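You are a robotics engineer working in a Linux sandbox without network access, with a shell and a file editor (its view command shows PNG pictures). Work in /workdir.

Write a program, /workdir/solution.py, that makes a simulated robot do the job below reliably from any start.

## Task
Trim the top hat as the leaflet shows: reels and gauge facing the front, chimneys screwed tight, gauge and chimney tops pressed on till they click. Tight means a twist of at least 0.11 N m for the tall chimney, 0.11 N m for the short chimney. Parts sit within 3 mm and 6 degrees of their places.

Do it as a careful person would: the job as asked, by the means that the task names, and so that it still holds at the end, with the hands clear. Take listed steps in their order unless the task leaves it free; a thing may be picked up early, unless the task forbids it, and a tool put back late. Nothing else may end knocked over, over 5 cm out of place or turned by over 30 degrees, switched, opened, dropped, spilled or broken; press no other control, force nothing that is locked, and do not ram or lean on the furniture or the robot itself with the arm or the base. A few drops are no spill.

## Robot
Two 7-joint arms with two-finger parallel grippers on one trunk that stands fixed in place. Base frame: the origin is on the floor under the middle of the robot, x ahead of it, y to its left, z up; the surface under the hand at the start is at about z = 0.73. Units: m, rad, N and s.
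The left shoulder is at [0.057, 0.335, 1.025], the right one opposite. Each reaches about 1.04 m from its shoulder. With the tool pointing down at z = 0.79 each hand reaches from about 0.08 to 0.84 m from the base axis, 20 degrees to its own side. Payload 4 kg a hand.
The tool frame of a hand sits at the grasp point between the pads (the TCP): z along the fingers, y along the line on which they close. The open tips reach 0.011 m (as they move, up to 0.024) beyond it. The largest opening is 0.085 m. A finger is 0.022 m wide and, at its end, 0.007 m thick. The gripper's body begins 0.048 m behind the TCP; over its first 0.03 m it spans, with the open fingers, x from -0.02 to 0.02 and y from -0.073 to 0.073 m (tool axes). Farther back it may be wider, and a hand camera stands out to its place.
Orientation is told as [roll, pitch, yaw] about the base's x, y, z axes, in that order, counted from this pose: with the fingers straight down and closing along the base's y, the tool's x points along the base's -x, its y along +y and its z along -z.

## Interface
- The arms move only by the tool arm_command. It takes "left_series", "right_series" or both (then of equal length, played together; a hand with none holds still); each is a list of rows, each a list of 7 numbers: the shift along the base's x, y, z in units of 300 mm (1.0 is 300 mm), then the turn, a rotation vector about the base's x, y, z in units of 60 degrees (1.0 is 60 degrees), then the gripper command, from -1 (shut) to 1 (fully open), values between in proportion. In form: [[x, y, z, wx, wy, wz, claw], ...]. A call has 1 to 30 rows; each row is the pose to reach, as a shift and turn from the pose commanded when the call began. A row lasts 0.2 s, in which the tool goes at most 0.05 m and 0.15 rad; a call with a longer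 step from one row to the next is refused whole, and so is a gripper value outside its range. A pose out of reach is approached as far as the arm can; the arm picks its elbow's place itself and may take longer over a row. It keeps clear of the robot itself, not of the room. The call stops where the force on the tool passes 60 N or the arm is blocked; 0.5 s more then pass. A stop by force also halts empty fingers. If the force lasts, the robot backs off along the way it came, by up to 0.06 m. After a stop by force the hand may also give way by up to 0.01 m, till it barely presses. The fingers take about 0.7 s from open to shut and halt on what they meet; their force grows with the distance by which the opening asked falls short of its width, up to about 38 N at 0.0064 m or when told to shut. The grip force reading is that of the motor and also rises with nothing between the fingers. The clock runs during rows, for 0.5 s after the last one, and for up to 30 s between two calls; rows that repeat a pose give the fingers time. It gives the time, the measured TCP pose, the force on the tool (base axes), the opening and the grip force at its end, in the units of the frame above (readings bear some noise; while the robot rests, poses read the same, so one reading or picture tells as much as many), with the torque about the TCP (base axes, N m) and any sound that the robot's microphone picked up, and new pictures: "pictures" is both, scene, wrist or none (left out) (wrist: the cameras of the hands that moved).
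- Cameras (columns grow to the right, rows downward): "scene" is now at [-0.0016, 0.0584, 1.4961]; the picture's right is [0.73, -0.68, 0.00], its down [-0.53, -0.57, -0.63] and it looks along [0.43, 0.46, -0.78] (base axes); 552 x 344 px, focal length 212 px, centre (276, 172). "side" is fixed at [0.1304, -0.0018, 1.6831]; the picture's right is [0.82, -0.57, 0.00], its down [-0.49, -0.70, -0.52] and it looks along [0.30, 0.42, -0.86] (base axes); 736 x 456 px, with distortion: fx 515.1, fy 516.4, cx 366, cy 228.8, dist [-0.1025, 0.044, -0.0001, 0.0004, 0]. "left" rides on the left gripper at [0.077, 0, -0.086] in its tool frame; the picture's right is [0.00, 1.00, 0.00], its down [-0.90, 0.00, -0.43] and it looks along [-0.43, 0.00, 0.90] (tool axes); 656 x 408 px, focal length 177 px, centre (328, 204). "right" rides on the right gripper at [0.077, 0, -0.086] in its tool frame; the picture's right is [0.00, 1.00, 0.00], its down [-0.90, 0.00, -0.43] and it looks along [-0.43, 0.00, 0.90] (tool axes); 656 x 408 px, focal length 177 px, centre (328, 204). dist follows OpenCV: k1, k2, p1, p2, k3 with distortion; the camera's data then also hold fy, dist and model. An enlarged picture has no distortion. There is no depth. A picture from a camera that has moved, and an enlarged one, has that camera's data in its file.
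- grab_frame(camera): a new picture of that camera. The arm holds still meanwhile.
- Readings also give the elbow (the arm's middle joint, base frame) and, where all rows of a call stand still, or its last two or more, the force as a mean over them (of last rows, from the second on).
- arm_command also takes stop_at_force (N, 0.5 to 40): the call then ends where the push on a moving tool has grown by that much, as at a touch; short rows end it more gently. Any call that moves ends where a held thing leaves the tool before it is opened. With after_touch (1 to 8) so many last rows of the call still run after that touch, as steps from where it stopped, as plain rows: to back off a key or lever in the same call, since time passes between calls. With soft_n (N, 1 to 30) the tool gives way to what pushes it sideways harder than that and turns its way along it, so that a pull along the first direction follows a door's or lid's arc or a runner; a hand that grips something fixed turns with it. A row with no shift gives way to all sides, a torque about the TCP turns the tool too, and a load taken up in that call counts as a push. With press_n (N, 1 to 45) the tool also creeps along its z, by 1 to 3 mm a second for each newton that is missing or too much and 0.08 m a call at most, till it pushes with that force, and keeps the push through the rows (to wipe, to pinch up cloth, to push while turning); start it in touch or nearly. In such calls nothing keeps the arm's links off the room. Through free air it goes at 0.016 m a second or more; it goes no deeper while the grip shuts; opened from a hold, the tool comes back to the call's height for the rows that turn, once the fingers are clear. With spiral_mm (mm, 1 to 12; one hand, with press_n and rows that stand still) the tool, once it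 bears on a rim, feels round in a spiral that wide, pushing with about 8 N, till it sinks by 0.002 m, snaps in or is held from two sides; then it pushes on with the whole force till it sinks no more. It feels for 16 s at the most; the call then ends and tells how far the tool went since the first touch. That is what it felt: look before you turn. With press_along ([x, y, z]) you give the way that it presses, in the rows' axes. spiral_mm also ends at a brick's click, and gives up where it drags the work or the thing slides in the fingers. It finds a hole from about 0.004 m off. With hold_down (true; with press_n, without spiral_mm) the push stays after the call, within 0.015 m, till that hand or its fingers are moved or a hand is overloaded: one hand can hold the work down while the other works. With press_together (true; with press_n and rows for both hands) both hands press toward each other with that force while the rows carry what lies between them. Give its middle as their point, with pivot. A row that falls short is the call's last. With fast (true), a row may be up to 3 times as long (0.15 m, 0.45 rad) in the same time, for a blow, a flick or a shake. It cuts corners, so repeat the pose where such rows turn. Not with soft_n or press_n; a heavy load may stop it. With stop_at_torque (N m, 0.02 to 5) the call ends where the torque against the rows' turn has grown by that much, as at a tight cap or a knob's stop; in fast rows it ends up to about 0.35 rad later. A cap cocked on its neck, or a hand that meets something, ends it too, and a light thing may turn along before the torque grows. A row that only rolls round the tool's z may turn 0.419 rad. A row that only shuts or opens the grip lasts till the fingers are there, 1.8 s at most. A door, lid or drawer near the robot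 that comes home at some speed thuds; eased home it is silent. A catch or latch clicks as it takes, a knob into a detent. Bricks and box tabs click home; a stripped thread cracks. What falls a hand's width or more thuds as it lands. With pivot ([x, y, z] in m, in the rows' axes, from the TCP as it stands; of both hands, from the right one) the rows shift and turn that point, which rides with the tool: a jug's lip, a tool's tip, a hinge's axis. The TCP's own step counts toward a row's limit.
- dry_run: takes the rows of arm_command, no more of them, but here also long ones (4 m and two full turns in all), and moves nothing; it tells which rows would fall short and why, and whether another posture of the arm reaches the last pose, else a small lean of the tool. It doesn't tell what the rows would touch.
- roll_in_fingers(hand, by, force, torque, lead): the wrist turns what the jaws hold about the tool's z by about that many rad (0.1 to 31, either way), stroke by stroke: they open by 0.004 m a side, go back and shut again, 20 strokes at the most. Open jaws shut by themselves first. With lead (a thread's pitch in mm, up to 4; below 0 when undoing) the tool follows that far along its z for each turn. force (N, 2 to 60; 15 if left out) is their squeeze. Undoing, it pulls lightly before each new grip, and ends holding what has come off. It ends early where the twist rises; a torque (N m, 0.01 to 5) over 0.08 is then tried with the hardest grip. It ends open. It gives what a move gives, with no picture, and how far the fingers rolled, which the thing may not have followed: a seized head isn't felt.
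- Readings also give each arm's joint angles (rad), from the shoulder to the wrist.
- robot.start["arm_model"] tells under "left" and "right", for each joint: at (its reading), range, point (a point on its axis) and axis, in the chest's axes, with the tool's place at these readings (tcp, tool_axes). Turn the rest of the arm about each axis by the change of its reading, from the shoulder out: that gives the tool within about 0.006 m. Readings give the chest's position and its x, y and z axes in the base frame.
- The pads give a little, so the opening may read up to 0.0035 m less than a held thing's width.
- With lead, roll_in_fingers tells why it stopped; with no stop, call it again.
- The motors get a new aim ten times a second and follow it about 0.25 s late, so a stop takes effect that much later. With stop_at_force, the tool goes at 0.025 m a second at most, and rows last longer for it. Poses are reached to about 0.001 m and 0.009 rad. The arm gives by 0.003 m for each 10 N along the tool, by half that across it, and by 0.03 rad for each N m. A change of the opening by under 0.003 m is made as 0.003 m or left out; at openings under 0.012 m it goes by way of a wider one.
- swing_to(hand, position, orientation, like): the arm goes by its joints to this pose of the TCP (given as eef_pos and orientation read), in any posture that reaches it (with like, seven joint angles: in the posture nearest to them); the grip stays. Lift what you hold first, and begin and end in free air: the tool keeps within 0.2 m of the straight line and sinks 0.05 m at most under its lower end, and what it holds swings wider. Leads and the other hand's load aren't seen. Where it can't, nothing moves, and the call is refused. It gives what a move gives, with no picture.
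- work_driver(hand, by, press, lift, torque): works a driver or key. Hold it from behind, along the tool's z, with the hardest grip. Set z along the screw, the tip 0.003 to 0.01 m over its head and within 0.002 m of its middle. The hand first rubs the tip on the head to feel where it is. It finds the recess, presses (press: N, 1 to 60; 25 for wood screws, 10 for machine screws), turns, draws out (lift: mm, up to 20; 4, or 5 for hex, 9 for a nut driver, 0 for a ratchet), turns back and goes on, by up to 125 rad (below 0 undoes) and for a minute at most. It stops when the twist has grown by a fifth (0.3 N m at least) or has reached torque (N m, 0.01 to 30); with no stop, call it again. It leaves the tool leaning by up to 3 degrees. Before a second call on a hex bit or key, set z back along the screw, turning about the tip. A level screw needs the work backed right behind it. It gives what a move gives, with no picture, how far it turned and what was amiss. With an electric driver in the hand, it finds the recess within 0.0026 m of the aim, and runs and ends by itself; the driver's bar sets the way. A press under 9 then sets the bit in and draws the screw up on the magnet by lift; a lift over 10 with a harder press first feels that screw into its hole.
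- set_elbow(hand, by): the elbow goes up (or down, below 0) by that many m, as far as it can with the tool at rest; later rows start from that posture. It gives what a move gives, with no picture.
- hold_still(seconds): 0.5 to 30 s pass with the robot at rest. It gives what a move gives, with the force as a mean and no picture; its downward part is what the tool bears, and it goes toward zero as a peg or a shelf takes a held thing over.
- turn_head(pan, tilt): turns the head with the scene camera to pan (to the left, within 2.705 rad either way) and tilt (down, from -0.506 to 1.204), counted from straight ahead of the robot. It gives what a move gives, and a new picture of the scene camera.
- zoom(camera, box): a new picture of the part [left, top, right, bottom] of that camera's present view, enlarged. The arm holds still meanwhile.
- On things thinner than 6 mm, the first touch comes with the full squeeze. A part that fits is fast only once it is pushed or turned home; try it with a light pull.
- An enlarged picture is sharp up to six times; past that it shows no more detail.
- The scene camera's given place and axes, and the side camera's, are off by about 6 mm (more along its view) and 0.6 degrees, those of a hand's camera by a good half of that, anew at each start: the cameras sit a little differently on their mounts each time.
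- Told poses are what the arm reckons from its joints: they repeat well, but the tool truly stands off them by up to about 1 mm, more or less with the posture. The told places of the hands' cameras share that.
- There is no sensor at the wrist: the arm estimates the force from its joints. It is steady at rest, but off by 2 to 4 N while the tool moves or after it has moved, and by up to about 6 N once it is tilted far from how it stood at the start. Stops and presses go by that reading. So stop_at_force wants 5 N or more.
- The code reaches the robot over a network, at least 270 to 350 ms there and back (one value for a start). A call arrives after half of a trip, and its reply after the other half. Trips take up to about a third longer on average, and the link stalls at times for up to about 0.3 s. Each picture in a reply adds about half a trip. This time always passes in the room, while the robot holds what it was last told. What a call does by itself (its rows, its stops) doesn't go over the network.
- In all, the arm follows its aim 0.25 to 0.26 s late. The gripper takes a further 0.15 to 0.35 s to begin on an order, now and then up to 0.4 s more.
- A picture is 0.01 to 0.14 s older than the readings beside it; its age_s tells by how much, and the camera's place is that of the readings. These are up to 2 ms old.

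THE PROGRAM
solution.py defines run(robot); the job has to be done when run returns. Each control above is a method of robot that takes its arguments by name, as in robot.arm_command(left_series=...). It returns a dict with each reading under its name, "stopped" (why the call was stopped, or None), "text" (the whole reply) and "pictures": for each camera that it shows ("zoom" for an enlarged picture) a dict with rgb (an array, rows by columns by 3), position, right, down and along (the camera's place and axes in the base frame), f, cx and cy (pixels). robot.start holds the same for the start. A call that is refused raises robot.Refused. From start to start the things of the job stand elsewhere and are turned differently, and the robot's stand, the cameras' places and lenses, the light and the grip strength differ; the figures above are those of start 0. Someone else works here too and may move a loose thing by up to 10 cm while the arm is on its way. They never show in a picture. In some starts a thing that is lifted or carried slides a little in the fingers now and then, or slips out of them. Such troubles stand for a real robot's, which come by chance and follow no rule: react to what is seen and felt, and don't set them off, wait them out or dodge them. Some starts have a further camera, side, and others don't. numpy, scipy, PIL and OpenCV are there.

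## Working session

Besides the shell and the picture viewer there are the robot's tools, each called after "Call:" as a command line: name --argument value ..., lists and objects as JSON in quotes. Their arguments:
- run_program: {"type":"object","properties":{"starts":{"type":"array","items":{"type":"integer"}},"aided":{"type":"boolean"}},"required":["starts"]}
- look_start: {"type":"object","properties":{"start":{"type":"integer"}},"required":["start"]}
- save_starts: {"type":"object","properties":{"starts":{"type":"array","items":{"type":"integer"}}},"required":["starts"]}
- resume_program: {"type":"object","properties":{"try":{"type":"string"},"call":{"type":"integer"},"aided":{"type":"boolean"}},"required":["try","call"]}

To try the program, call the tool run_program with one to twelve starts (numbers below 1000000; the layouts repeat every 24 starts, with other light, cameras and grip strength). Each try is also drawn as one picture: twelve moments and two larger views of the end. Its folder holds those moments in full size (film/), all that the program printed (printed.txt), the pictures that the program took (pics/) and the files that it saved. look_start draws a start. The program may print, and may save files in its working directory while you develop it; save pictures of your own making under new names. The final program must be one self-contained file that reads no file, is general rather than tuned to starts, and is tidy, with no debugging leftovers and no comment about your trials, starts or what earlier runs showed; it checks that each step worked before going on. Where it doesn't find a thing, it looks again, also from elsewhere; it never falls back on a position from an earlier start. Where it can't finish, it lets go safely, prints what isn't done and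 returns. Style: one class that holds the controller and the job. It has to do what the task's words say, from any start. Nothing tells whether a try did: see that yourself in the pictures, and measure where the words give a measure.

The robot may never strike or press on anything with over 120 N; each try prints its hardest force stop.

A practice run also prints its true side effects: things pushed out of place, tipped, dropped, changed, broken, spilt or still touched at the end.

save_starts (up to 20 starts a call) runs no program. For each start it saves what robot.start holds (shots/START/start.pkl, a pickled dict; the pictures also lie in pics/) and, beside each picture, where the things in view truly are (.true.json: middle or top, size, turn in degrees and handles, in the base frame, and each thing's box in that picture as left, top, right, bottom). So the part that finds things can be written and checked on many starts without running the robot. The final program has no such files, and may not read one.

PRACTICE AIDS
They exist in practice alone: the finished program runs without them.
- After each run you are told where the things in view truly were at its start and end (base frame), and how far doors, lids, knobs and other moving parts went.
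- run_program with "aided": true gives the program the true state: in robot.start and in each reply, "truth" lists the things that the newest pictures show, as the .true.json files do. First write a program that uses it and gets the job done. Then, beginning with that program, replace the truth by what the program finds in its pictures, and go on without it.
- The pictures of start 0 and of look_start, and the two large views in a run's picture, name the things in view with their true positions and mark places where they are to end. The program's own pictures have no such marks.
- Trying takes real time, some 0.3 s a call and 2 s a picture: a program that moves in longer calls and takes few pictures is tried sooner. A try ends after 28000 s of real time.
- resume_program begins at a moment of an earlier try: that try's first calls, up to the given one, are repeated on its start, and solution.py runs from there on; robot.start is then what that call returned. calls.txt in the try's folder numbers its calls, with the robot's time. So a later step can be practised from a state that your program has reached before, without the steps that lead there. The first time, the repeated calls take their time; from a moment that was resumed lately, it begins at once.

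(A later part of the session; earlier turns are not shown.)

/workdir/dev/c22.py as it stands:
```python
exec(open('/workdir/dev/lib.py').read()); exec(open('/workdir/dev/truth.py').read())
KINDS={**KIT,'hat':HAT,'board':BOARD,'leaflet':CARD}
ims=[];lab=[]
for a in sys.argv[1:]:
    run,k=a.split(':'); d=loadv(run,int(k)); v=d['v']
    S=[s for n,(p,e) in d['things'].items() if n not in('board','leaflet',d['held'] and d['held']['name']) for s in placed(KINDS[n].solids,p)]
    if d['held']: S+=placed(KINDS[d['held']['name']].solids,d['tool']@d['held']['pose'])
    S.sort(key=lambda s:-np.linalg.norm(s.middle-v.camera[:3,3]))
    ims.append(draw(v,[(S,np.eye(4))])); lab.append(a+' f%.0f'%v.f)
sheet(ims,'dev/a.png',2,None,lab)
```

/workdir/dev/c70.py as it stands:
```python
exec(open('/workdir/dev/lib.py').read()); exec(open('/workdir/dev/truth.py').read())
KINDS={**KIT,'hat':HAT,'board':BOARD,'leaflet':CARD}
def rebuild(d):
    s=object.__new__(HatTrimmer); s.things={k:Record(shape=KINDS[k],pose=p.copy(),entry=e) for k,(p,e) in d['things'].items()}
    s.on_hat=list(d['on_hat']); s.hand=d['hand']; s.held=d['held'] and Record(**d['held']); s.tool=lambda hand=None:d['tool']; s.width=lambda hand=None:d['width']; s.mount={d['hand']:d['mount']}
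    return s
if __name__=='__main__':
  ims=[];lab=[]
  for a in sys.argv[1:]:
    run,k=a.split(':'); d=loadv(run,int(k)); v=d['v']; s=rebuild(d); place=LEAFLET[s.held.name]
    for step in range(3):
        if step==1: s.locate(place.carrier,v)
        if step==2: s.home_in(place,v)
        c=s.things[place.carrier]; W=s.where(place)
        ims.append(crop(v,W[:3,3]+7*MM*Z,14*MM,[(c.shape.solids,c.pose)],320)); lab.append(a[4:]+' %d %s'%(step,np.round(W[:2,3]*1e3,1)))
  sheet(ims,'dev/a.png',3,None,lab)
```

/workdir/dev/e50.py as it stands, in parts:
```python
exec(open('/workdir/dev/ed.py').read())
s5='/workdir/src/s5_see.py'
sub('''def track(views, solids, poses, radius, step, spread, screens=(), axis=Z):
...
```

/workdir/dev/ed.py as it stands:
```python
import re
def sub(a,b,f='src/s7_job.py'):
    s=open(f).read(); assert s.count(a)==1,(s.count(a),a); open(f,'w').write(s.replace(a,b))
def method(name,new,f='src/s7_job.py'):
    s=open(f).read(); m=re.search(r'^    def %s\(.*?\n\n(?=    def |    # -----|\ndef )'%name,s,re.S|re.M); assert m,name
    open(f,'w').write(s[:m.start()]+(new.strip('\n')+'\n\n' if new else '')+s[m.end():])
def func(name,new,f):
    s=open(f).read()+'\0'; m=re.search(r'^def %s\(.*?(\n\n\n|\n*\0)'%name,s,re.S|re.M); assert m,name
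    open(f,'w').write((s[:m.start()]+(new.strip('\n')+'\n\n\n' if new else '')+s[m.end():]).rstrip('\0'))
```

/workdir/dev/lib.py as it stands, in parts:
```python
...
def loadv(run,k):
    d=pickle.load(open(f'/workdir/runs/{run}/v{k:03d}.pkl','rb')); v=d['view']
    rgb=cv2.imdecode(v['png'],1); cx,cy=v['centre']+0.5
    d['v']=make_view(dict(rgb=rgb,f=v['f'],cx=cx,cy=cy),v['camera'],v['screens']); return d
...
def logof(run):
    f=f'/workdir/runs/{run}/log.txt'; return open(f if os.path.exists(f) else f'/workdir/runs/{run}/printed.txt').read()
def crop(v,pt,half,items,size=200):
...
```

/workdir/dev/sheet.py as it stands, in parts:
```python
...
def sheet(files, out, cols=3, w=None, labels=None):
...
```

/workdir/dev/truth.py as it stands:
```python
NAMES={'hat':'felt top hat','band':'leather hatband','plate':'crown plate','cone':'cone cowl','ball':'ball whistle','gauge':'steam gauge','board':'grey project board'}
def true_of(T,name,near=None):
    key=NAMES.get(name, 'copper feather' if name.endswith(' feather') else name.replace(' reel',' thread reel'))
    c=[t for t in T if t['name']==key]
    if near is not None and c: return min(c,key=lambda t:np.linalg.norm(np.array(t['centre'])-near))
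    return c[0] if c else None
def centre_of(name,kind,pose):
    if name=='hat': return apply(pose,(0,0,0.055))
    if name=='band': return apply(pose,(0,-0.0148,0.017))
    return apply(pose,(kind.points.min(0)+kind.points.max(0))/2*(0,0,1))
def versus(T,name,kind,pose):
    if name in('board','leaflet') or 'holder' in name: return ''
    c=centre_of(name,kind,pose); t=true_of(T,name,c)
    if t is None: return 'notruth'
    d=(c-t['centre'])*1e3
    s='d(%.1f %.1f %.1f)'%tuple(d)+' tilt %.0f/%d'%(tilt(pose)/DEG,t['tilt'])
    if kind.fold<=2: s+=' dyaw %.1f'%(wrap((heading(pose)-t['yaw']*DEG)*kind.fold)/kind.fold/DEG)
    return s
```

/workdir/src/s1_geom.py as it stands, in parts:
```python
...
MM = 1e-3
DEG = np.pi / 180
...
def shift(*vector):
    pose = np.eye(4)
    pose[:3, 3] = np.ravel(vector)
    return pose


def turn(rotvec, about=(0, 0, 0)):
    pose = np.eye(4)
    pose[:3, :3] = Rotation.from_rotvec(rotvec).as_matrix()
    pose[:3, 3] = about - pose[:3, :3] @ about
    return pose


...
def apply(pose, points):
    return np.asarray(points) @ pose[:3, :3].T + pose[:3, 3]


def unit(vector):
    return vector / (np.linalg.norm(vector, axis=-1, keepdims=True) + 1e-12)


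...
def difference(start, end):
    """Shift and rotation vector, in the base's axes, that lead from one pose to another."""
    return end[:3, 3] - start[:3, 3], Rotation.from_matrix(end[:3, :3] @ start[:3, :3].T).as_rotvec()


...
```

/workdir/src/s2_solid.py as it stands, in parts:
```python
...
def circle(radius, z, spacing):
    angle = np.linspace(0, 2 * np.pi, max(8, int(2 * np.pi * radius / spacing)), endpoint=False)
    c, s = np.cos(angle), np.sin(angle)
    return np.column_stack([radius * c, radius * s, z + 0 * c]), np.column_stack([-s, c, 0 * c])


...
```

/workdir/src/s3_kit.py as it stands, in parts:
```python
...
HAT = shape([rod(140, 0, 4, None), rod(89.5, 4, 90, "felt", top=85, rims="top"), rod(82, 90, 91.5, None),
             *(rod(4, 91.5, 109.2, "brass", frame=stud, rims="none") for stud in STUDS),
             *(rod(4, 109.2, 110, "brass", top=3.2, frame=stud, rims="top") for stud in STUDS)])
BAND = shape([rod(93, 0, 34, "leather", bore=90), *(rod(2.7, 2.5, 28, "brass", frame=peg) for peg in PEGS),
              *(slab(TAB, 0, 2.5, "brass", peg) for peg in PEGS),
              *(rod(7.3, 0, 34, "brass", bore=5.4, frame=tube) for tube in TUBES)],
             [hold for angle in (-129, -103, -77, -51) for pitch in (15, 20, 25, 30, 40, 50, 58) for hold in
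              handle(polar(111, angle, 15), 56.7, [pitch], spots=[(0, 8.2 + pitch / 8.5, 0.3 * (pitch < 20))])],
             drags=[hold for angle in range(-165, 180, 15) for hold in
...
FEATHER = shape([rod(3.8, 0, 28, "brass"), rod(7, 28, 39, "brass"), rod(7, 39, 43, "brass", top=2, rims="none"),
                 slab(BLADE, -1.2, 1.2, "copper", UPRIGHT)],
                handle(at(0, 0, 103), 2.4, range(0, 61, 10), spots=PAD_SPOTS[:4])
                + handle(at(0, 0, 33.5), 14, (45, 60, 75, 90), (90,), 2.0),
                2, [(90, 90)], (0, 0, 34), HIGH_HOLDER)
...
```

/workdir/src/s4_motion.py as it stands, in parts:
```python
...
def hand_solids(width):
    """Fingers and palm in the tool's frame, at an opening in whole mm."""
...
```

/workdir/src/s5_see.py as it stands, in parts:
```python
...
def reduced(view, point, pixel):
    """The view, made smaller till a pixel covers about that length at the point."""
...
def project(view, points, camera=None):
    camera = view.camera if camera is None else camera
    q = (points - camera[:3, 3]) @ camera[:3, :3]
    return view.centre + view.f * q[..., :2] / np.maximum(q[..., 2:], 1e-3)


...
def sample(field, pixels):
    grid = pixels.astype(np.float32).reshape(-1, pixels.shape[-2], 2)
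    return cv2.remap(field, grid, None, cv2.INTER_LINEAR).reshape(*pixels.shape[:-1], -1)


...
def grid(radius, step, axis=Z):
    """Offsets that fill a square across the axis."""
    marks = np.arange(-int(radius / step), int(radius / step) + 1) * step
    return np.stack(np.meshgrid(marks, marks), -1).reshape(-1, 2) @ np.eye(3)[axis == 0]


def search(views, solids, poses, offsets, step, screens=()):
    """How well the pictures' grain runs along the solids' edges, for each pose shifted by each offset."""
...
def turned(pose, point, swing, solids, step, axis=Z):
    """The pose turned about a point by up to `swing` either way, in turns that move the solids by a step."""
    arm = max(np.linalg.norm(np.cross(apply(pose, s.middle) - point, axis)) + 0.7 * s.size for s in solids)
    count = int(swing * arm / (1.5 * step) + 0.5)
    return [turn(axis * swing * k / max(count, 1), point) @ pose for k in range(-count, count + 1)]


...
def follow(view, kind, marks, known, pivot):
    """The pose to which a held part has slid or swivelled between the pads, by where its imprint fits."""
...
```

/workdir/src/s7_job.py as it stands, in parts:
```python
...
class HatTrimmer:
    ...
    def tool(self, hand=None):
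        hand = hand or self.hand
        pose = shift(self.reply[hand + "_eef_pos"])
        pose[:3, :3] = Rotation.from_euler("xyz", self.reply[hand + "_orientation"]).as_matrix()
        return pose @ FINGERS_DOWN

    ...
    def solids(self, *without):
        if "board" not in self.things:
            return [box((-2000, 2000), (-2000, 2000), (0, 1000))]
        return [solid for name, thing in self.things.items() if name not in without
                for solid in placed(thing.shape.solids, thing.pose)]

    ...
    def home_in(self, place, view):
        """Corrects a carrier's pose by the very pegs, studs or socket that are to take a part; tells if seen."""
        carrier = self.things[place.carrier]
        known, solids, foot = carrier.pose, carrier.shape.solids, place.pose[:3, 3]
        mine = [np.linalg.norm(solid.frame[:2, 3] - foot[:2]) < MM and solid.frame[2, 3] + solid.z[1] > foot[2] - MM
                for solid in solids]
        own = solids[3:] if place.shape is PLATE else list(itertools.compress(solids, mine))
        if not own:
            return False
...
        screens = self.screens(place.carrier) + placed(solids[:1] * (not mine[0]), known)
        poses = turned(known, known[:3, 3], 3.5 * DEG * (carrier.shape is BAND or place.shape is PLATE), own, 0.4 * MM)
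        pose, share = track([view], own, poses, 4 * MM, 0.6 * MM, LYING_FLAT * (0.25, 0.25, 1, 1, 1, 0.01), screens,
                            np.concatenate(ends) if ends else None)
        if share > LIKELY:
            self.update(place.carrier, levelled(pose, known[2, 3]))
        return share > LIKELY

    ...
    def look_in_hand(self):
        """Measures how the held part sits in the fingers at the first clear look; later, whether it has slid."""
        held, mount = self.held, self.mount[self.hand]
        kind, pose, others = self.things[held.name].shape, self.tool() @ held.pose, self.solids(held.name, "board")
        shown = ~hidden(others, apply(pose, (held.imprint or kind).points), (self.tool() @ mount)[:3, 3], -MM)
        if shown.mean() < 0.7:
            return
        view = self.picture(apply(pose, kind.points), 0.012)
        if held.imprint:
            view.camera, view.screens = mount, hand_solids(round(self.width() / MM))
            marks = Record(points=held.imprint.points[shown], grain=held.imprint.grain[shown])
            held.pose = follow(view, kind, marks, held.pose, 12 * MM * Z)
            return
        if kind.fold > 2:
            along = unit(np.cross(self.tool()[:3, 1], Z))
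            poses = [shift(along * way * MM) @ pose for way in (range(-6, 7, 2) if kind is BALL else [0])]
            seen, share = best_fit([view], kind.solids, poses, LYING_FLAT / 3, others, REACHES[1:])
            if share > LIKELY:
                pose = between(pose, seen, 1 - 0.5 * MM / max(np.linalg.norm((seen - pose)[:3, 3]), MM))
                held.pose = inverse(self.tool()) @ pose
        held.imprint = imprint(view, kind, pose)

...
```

View /workdir/dev/a.png

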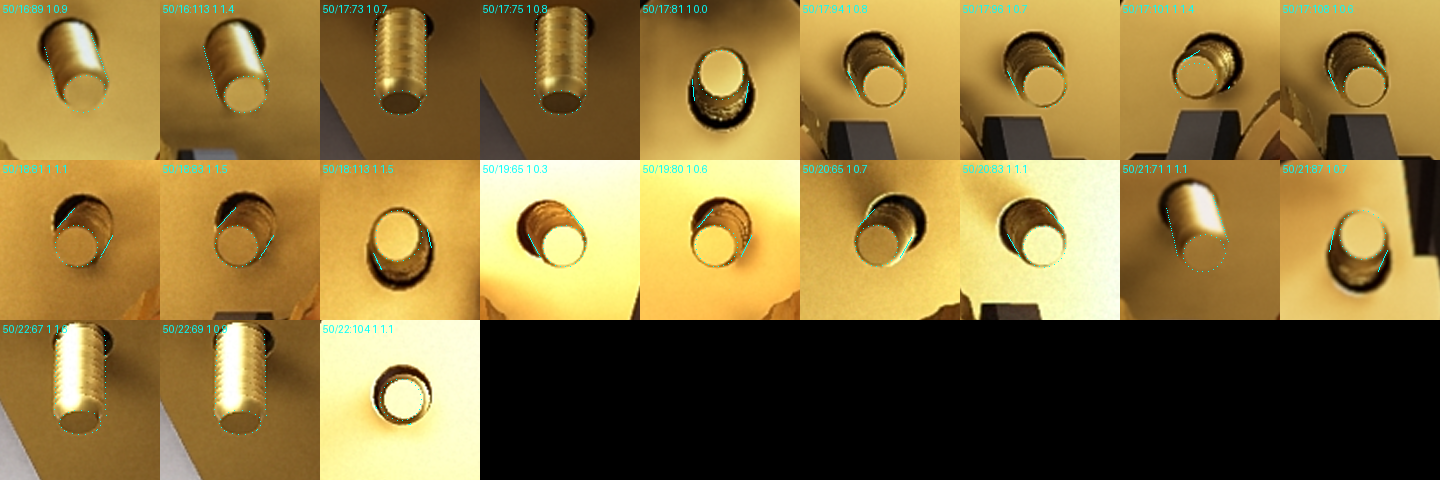

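View /workdir/dev/b.png

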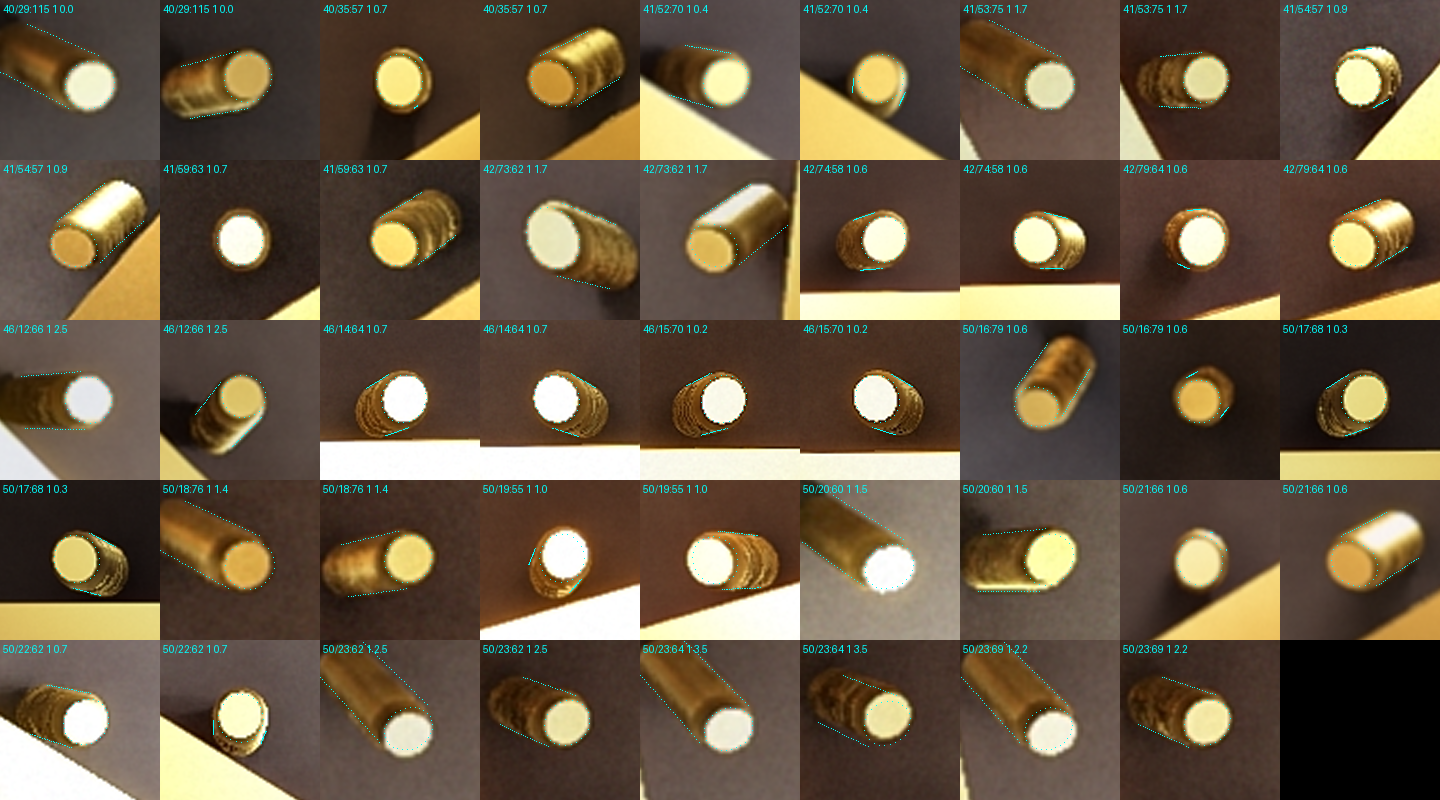

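```bash
cd /workdir; grep -n "def circle" -A8 src/s2_solid.py; cat > dev/e51.py <<'E'
exec(open('/workdir/dev/ed.py').read())
s5='/workdir/src/s5_see.py'
sub('''        ends = [apply(solid.frame, grid(1.8 * MM, 0.45 * MM) + solid.z[1] * Z) for solid in own
                if any(solid is end for end in HAT.solids[-2:])]
''','''        ends = [apply(solid.frame, circle(2.5 * MM, solid.z[1], 0.4 * MM)[0]) for solid in own
                if any(solid is end for end in HAT.solids[-2:])]
''')
func('follow','''def follow(view, kind, marks, known, pivot, down):
    """The pose to which a held part has slid or swivelled between the pads, by where its imprint fits.

    It slides farthest along `down`, the way of its weight.
    """
    view = reduced(view, apply(known, kind.mark), 0.5 * MM)

    def fits(pose, offsets):
        pixels = project(view, apply(pose, marks.points) + offsets[:, None])
        return sample(view.grain, pixels).reshape(len(offsets), -1) @ marks.grain.ravel() / np.sum(marks.grain ** 2)

    def rarity(offsets):
        along = offsets @ down
        across = np.linalg.norm(offsets - along[:, None] * down, axis=1)
        return np.minimum(10 * np.hypot(along, across), np.maximum(2 * along, -5 * along) + 25 * across)

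    wide, pose, still = grid(0.03, 0.7 * MM, Y), known, np.zeros((1, 3))
    for offsets, step, swing in ((wide[rarity(wide) < 0.14], 0.7 * MM, (6 if kind is BAND else 25) * DEG),
                                 (grid(MM, 0.2 * MM, Y), 0.2 * MM, 1.5 * DEG)):
        options = turned(pose, pivot, swing, kind.solids, step, Y)
        merit = np.array([fits(option, offsets) - 0.2 * np.linalg.norm(difference(pose, option)[1])
                          for option in options])
        which, where = np.unravel_index(np.argmax(merit - rarity(offsets)), merit.shape)
        pose = shift(offsets[where]) @ options[which]
    slide = np.linalg.norm(apply(pose, kind.mark) - apply(known, kind.mark))
    return pose if fits(pose, still) > max(fits(known, still) + min(0.08 + 15 * slide, 0.2), 0.42) else known
''',s5)
sub('''            held.pose = follow(view, kind, marks, held.pose, 12 * MM * Z)
            return
''','''            held.pose = follow(view, kind, marks, held.pose, 12 * MM * Z, unit(-self.tool()[2, :3] * (1, 0, 1)))
            return
''')
E
python3 dev/e51.py
cat > dev/c72.py <<'E'
__name__='x'; exec(open('/workdir/dev/c70.py').read())
import re
if os.path.exists('/workdir/dev/try.py'): exec(open('/workdir/dev/try.py').read())
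pat=sys.argv[1]; ims=[];lab=[]
for run in sorted(r for g in sys.argv[3:] for r in glob.glob('/workdir/runs/'+g)):
    run=os.path.basename(run)
    for k,old in re.findall(r'inhand v(\d+) (SLID \[.*?\]|)',logof(run)):
        d=loadv(run,int(k)); v=d['v']
        if not d['held'] or not re.search(pat,d['held']['name']) or 'on_hat' not in d: continue
        s=rebuild(d); s.picture=lambda *a:loadv(run,int(k))['v']; h=s.held; before=h.pose; kind=KINDS[h.name]; t0=time.time()
        s.look_in_hand(); m=shift(kind.mark)
        new=np.r_[difference(before@m,h.pose@m)][[0,2,4]]/(MM,MM,DEG); o=np.array([float(x) for x in re.findall(r'-?[\d.]+',old)] or [0,0,0])
        c=centre_of(h.name,kind,d['tool']@h.pose); t=true_of(d['truth'],h.name,c) if d['truth'] else None
        if abs(new-o).max()>0.8 or abs(o).max()>3:
            print(run,k,h.name,'old',o,'new',np.round(new,1),'down',np.round(-d['tool'][2,[0,2]],2),'%.1fs'%(time.time()-t0),t and 'true-new %s'%np.round((t['centre']-c)@d['tool'][:3,:3]*1e3,1),flush=True)
            P=d['tool']@h.pose
            if abs(new-o).max()>0.8: ims.append(crop(v,apply(P,kind.points.mean(0)),np.ptp(kind.points,axis=0).max()*0.5,[(kind.solids,P)],320)); lab.append('%s/%s:%s'%(run[1:3],run[9:],k))
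if ims: sheet(ims,sys.argv[2],5,None,lab)
E
export OMP_NUM_THREADS=1; (time python3 dev/c72.py . dev/a.png '050_start1*') > dev/o1.txt 2>&1 & python3 dev/c72.py . dev/b.png '050_start2*' '04[6]*'; wait; cat dev/o1.txt
```

```text
115:def circle(radius, z, spacing):
116-    angle = np.linspace(0, 2 * np.pi, max(8, int(2 * np.pi * radius / spacing)), endpoint=False)
117-    c, s = np.cos(angle), np.sin(angle)
118-    return np.column_stack([radius * c, radius * s, z + 0 * c]), np.column_stack([-s, c, 0 * c])
119-
120-
121-def segment(start, end, spacing):
122-    count = int(np.linalg.norm(end - start) / spacing + 0.5)
123-    share = (np.arange(count)[:, None] + 0.5) / max(count, 1)
046_start13 33 band old [-7.5 11.6 -6. ] new [-7.5 11.6 -6. ] down [-0.42  0.91] 7.4s None
046_start13 63 purple reel old [0.8 6.1 0.5] new [0.1 7.  1. ] down [0. 1.] 1.9s None
046_start13 70 plate old [ 0.2 -0.7 10.8] new [ 0.2 -0.7 10.8] down [-0.17  0.99] 6.6s None
046_start13 122 tall chimney old [-2.  -1.3 -4.5] new [-2.  -1.3 -4.5] down [-0.5   0.87] 5.0s None
050_start21 32 band old [-3.1  7.8 -4. ] new [-3.1  7.8 -4. ] down [-0.25  0.97] 7.1s None
050_start21 37 red reel old [2.1 2.1 4.5] new [2.1 2.1 4.5] down [-0.26  0.96] 2.6s None
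050_start21 83 tall chimney old [ 0.2  0.5 -3.1] new [-0.   0.9 -3.1] down [0.01 1.  ] 6.4s None
050_start21 119 gauge old [-3.  14.9 -4.1] new [-4.2 19.5  1.4] down [-0.18  0.98] 2.0s None
050_start21 121 gauge old [-5.3  3.6  1.2] new [-4.3  1.8  0.3] down [-0.25  0.97] 2.7s None
050_start23 31 band old [-3.4  4.9 -2.8] new [-3.4  4.9 -2.8] down [-0.5   0.87] 6.3s None
050_start23 36 red reel old [0.7 0.  0. ] new [-0.8  1.2 -1.9] down [-0.5   0.87] 2.3s None
050_start16 163 right feather old [ 5.7 10.5  1.9] new [ 2.9 17.5  2.6] down [0. 1.] 8.2s None
050_start16 167 right feather old [-5.9  1.  -4. ] new [-5.9  1.  -4.5] down [0.02 1.  ] 10.5s None
050_start16 168 right feather old [-1.9 -2.1  2.8] new [-3.6 -0.6 -1.7] down [-0.05  1.  ] 9.4s None
050_start16 172 right feather old [-2.5  0.3 -2.5] new [-3.2  1.9 -2.5] down [-0.01  1.  ] 9.0s None
050_start16 173 right feather old [-6.3  1.7 -7.1] new [-9.6  8.1 -7. ] down [-0.06  1.  ] 9.1s None
050_start16 174 right feather old [-5.3 -0.6 -4.1] new [-6.7  2.  -4.4] down [-0.18  0.98] 11.6s None
050_start17 76 short chimney old [-1.9  1.3  7.7] new [-0.9  0.4  8.1] down [0.5  0.87] 3.0s None
050_start17 104 tall chimney old [-1.1  0.7 -4.8] new [-1.1  0.7 -4.8] down [-0.4   0.92] 6.6s None
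050_start17 147 gauge old [ 0.9 -0.8 -3.9] new [ 0.9 -0.8 -3.9] down [-0.34  0.94] 3.0s None
050_start18 35 band old [-2.2  3.7 -2.2] new [-2.2  3.7 -2.2] down [-0.43  0.9 ] 6.3s None
050_start18 82 short chimney old [ 0.7 -0.3 -4.2] new [ 0.7 -0.3 -4.2] down [-0.26  0.97] 2.5s None
050_start18 112 tall chimney old [0.6 1.3 3.4] new [0.6 1.3 3.4] down [-0.87  0.5 ] 7.0s None

real	6m50.271s
user	5m45.257s
sys	0m59.855s
```

View /workdir/dev/a.png

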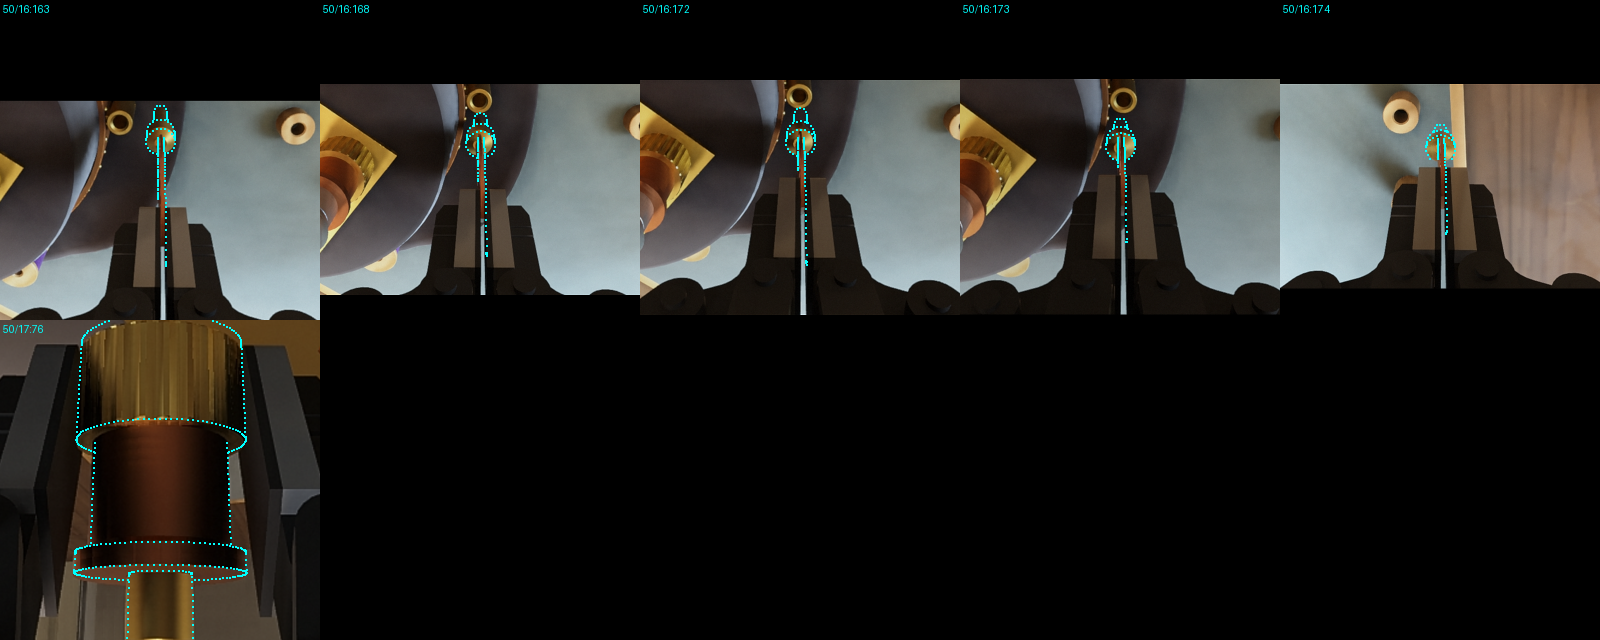

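View /workdir/dev/b.png

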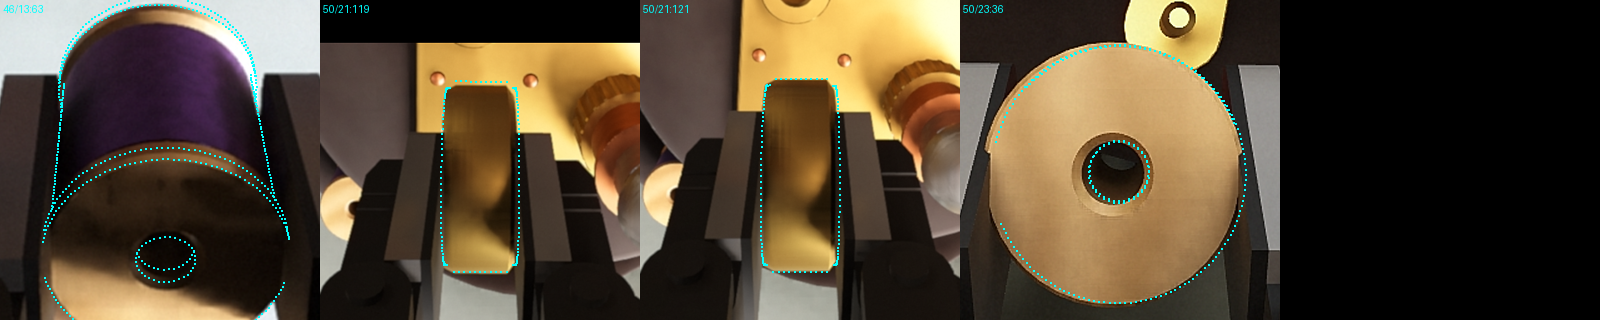

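```bash
cd /workdir; cat > dev/c73.py <<'E'
__name__='x'; exec(open('/workdir/dev/c70.py').read())
run='050_start16'
d0=loadv(run,162); kind=FEATHER
ims=[]
for k in (162,163,165):
    d=loadv(run,k); v=d['v']; h=Record(**loadv(run,163)['held']); v.camera=d['mount']; v.screens=hand_solids(round(d['width']/MM))
    M=h.imprint; vv=reduced(v,apply(h.pose,kind.mark),0.5*MM)
    z=M.points[:,2]/MM; cross=M.grain[:,0]<0; g2=(M.grain**2).sum(1)
    if k==162:
        for a,b in ((0,28),(28,45),(45,110),(110,130)): print(a,b,'cross %.1f along %.1f n %d'%(g2[(z>=a)&(z<b)&cross].sum(),g2[(z>=a)&(z<b)&~cross].sum(),((z>=a)&(z<b)).sum()))
    def fit(pose,sel): return (sample(vv.grain,project(vv,apply(pose,M.points[sel]))[:,None])[:,0]*M.grain[sel]).sum()/g2[sel].sum()
    print(k,'known %.2f'%fit(h.pose,z>-1))
    if k>162:
      for dz in range(14,31,2):
        best=max((fit(P,z>-1),a,e,fit(P,(z>110)&cross),fit(P,(z<45)&cross),fit(P,(z<45)&~cross)) for a in np.arange(-6,6,0.25) for e in (0,) for P in [shift(e*MM,0,dz*MM)@turn(Y*a*DEG,12*MM*Z)@h.pose])
        print(dz,np.round(best,2))
    im=v.rgb.copy()
    for p,c in zip(project(v,apply(h.pose,M.points))[g2>0.2],cross[g2>0.2]): im[int(p[1]),int(p[0])]=(0,255,255) if c else (0,255,0)
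    ims.append(cv2.resize(im[:,228:428],None,fx=2.4,fy=2.4,interpolation=cv2.INTER_NEAREST))
sheet(ims,'dev/a.png',3,None,['','',''])
E
OMP_NUM_THREADS=1 python3 dev/c73.py
```

```text
0 28 cross 124.7 along 12.9 n 275
28 45 cross 132.9 along 262.7 n 536
45 110 cross 2.7 along 220.9 n 348
110 130 cross 0.0 along 0.0 n 0
162 known 1.04
163 known 0.30Traceback (most recent call last):
  File "/workdir/dev/c73.py", line 15, in <module>
    best=max((fit(P,z>-1),a,e,fit(P,(z>110)&cross),fit(P,(z<45)&cross),fit(P,(z<45)&~cross)) for a in np.arange(-6,6,0.25) for e in (0,) for P in [shift(e*MM,0,dz*MM)@turn(Y*a*DEG,12*MM*Z)@h.pose])
  File "/workdir/dev/c73.py", line 15, in <genexpr>
    best=max((fit(P,z>-1),a,e,fit(P,(z>110)&cross),fit(P,(z<45)&cross),fit(P,(z<45)&~cross)) for a in np.arange(-6,6,0.25) for e in (0,) for P in [shift(e*MM,0,dz*MM)@turn(Y*a*DEG,12*MM*Z)@h.pose])
                              ~~~^^^^^^^^^^^^^^^^^
  File "/workdir/dev/c73.py", line 11, in fit
    def fit(pose,sel): return (sample(vv.grain,project(vv,apply(pose,M.points[sel]))[:,None])[:,0]*M.grain[sel]).sum()/g2[sel].sum()
                               ~~~~~~^^^^^^^^^^^^^^^^^^^^^^^^^^^^^^^^^^^^^^^^^^^^^^^^^^^^^^^^
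  File "/workdir/src/s5_see.py", line 58, in sample
    return cv2.remap(field, grid, None, cv2.INTER_LINEAR).reshape(*pixels.shape[:-1], -1)
           ~~~~~~~~~^^^^^^^^^^^^^^^^^^^^^^^^^^^^^^^^^^^^^
cv2.error: OpenCV(4.12.0) /io/opencv/modules/imgproc/src/imgwarp.cpp:1703: error: (-215:Assertion failed) !_map1.empty() in function 'remap'
```

View /workdir/dev/a.png

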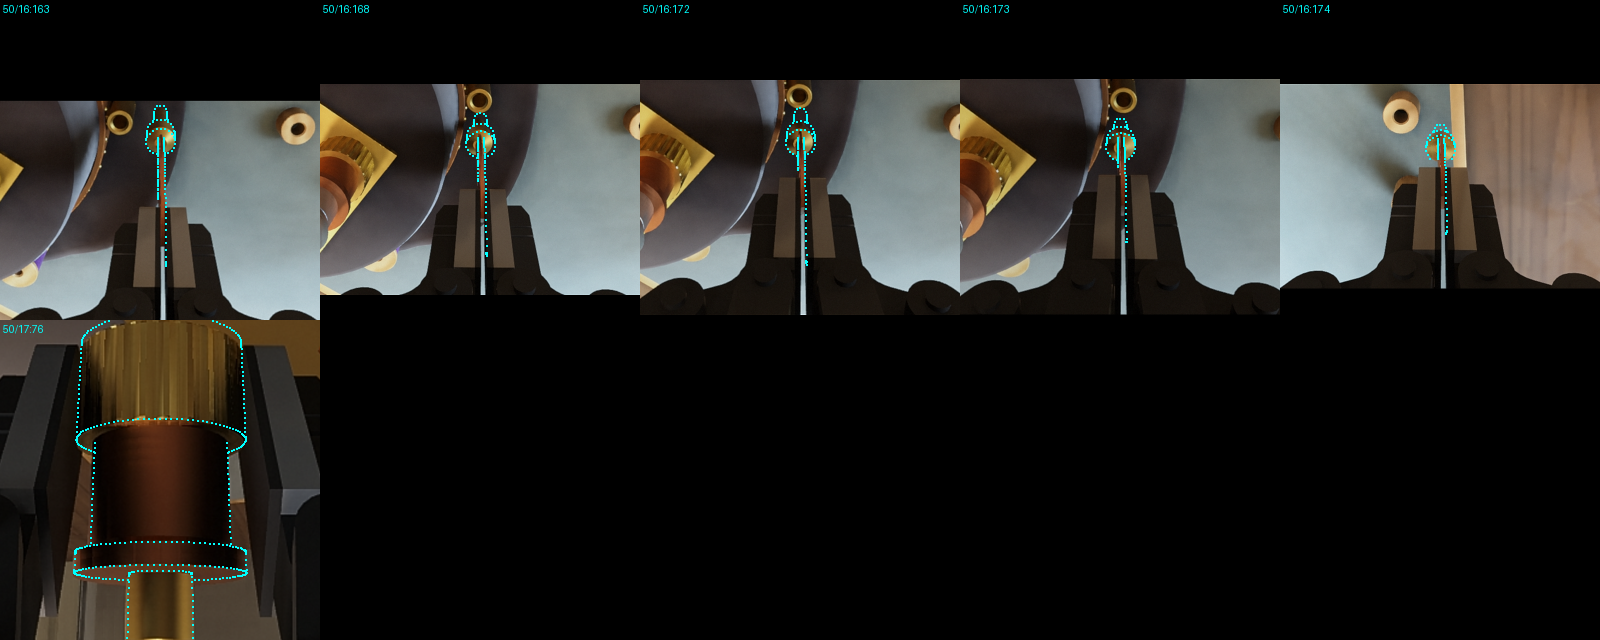

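```bash
cd /workdir; OMP_NUM_THREADS=1 python3 dev/c22.py 050_start18:174 050_start18:175 050_start17:161 050_start17:162 050_start19:121 050_start18:171; grep -h "PLAN.*feather" runs/0[34]*/log.txt runs/050*/log.txt | grep -o "lean [0-9/]* w [0-9.]*" | sort | uniq -c | sort -rn | head -20; for f in runs/0[345]*/log.txt; do grep -A12 "PLAN.*feather" $f | grep "inhand.*SLID" | sed "s|^|$f |"; done; grep -n "def hand_solids" -A16 src/*.py; grep -n "^def hidden" -A14 src/s2*.py;  grep -n "^def edges" -A40 src/s2*.py
```

```text
     20 lean 0/0 w 2.4
     19 lean 40/40 w 2.4
     14 lean 20/20 w 2.4
      6 lean 10/10 w 2.4
      4 lean 60/60 w 2.4
      3 lean 30/30 w 2.4
      1 lean 50/50 w 2.4
runs/050_start16/log.txt [513|1358]   inhand v163 SLID [ 5.7 10.5  1.9] None
runs/050_start16/log.txt [521|1379]   inhand v165 SLID [-0.7 -0.7 -0.6] None
runs/050_start21/log.txt [451|1157]   inhand v132 SLID [-1.4  0.1 -0.2] None
src/s4_motion.py:17:def hand_solids(width):
src/s4_motion.py-18-    """Fingers and palm in the tool's frame, at an opening in whole mm."""
src/s4_motion.py-19-    half, tip = width / 2, np.interp(width, (28, 50, 76, 85), (24, 21.4, 14.5, 11))
src/s4_motion.py-20-    out, back = (np.interp(width, (0, 27, 85), values) for values in ((63, 67, 71), (-62, -70, -88)))
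src/s4_motion.py-21-    sideways = turn(unit(X + Y + Z) * 120 * DEG)
src/s4_motion.py-22-    finger = [box((-11, 11), (half, half + 7), (tip - 37.5, tip)),
src/s4_motion.py-23-              box((-7.5, 7.5), (half + 7, half + 13), (tip - 38, tip - 6)),
src/s4_motion.py-24-              slab([(half + 2, tip - 38), (half + 28, tip - 38), (half + 31, tip - 48), (out, back + 5),
src/s4_motion.py-25-                    (out - 6, back - 10), (30, -95), (12, -70)], -14, 14, None, sideways),
src/s4_motion.py-26-              slab([(half + 8, tip - 45), (half + 20, tip - 45), (20, -85), (8, -75)], -19.5, 19.5, None, sideways)]
src/s4_motion.py-27-    return [*finger, *placed(finger, at(0, 0, 0, 180)), box((-20, 20), (-25, 25), (-80, -48))]
src/s4_motion.py-28-
src/s4_motion.py-29-
src/s4_motion.py-30-@functools.cache
src/s4_motion.py-31-def hand_points(width, spacing):
src/s4_motion.py-32-    solids = hand_solids(width)
src/s4_motion.py-33-    return np.concatenate([skin(solids[0:2] + solids[4:6], spacing), skin(solids[2:4] + solids[6:], 2 * spacing),
83:def hidden(solids, points, eye, margin=0.15 * MM):
84-    """Which points have one of the solids between them and the eye."""
85-    result = np.zeros(len(points), bool)
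86-    sight = unit(points - eye)
87-    for solid in solids:
88-        near = np.linalg.norm(np.cross(solid.middle - eye, sight), axis=1) < solid.size
89-        index = np.flatnonzero(near & ~result)
90-        if not len(index):
91-            continue
92-        solid = facing(solid, eye)
93-        start = local(solid, points[index])
94-        ray = local(solid, eye) - start + 1e-12
95-        ends = (np.array([[solid.z[0] + margin], [solid.z[1] - margin]]) - start[:, 2]) / ray[:, 2]
96-        enter, leave = np.maximum(ends.min(0), 0), np.minimum(ends.max(0), 1)
97-        if solid.round:
148:def edges(solids, eye, spacing, screens=()):
149-    """The edges of the solids that the eye can see past the solids themselves and the screens."""
150-    lines = [outline(facing(solid, eye), eye, spacing) for solid in solids if solid.stuff]
151-    points, directions = (np.concatenate(column) for column in zip(*lines))
152-    shown = ~hidden([*solids, *screens], points, eye)
153-    return points[shown], directions[shown]
154-
155-
156-def surface(solid, spacing):
157-    """Points spread over a solid's side and ends."""
158-    levels = np.linspace(*solid.z, max(2, int(np.ceil((solid.z[1] - solid.z[0]) / spacing)) + 1))
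159-    if solid.round:
160-        rings = [(np.interp(z, solid.z, solid.r), z) for z in levels]
161-        rings += [(r, z) for z, wall in zip(solid.z, solid.r)
162-                  for r in np.arange(wall - spacing, solid.bore, -spacing)]
163-        points = np.concatenate([circle(r, z, spacing)[0] for r, z in rings])
164-    else:
165-        corners = solid.corners
166-        rim = np.concatenate([np.linspace(a, b, int(np.ceil(np.linalg.norm(b - a) / spacing)), endpoint=False)
167-                              for a, b in zip(corners, np.roll(corners, -1, 0))])
168-        axes = [np.arange(low + spacing / 2, high, spacing) for low, high in zip(corners.min(0), corners.max(0))]
169-        face = np.stack(np.meshgrid(*axes), -1).reshape(-1, 2)
170-        face = face[np.max(face @ solid.normals.T - solid.offsets, 1) < 0]
171-        layers = [(rim, z) for z in levels] + [(face, z) for z in solid.z]
172-        points = np.concatenate([np.column_stack([flat, np.full(len(flat), z)]) for flat, z in layers])
173-    return apply(solid.frame, points)
174-
175-
176-def skin(solids, spacing):
177-    return np.concatenate([surface(solid, spacing) for solid in solids])
178-
179-
```

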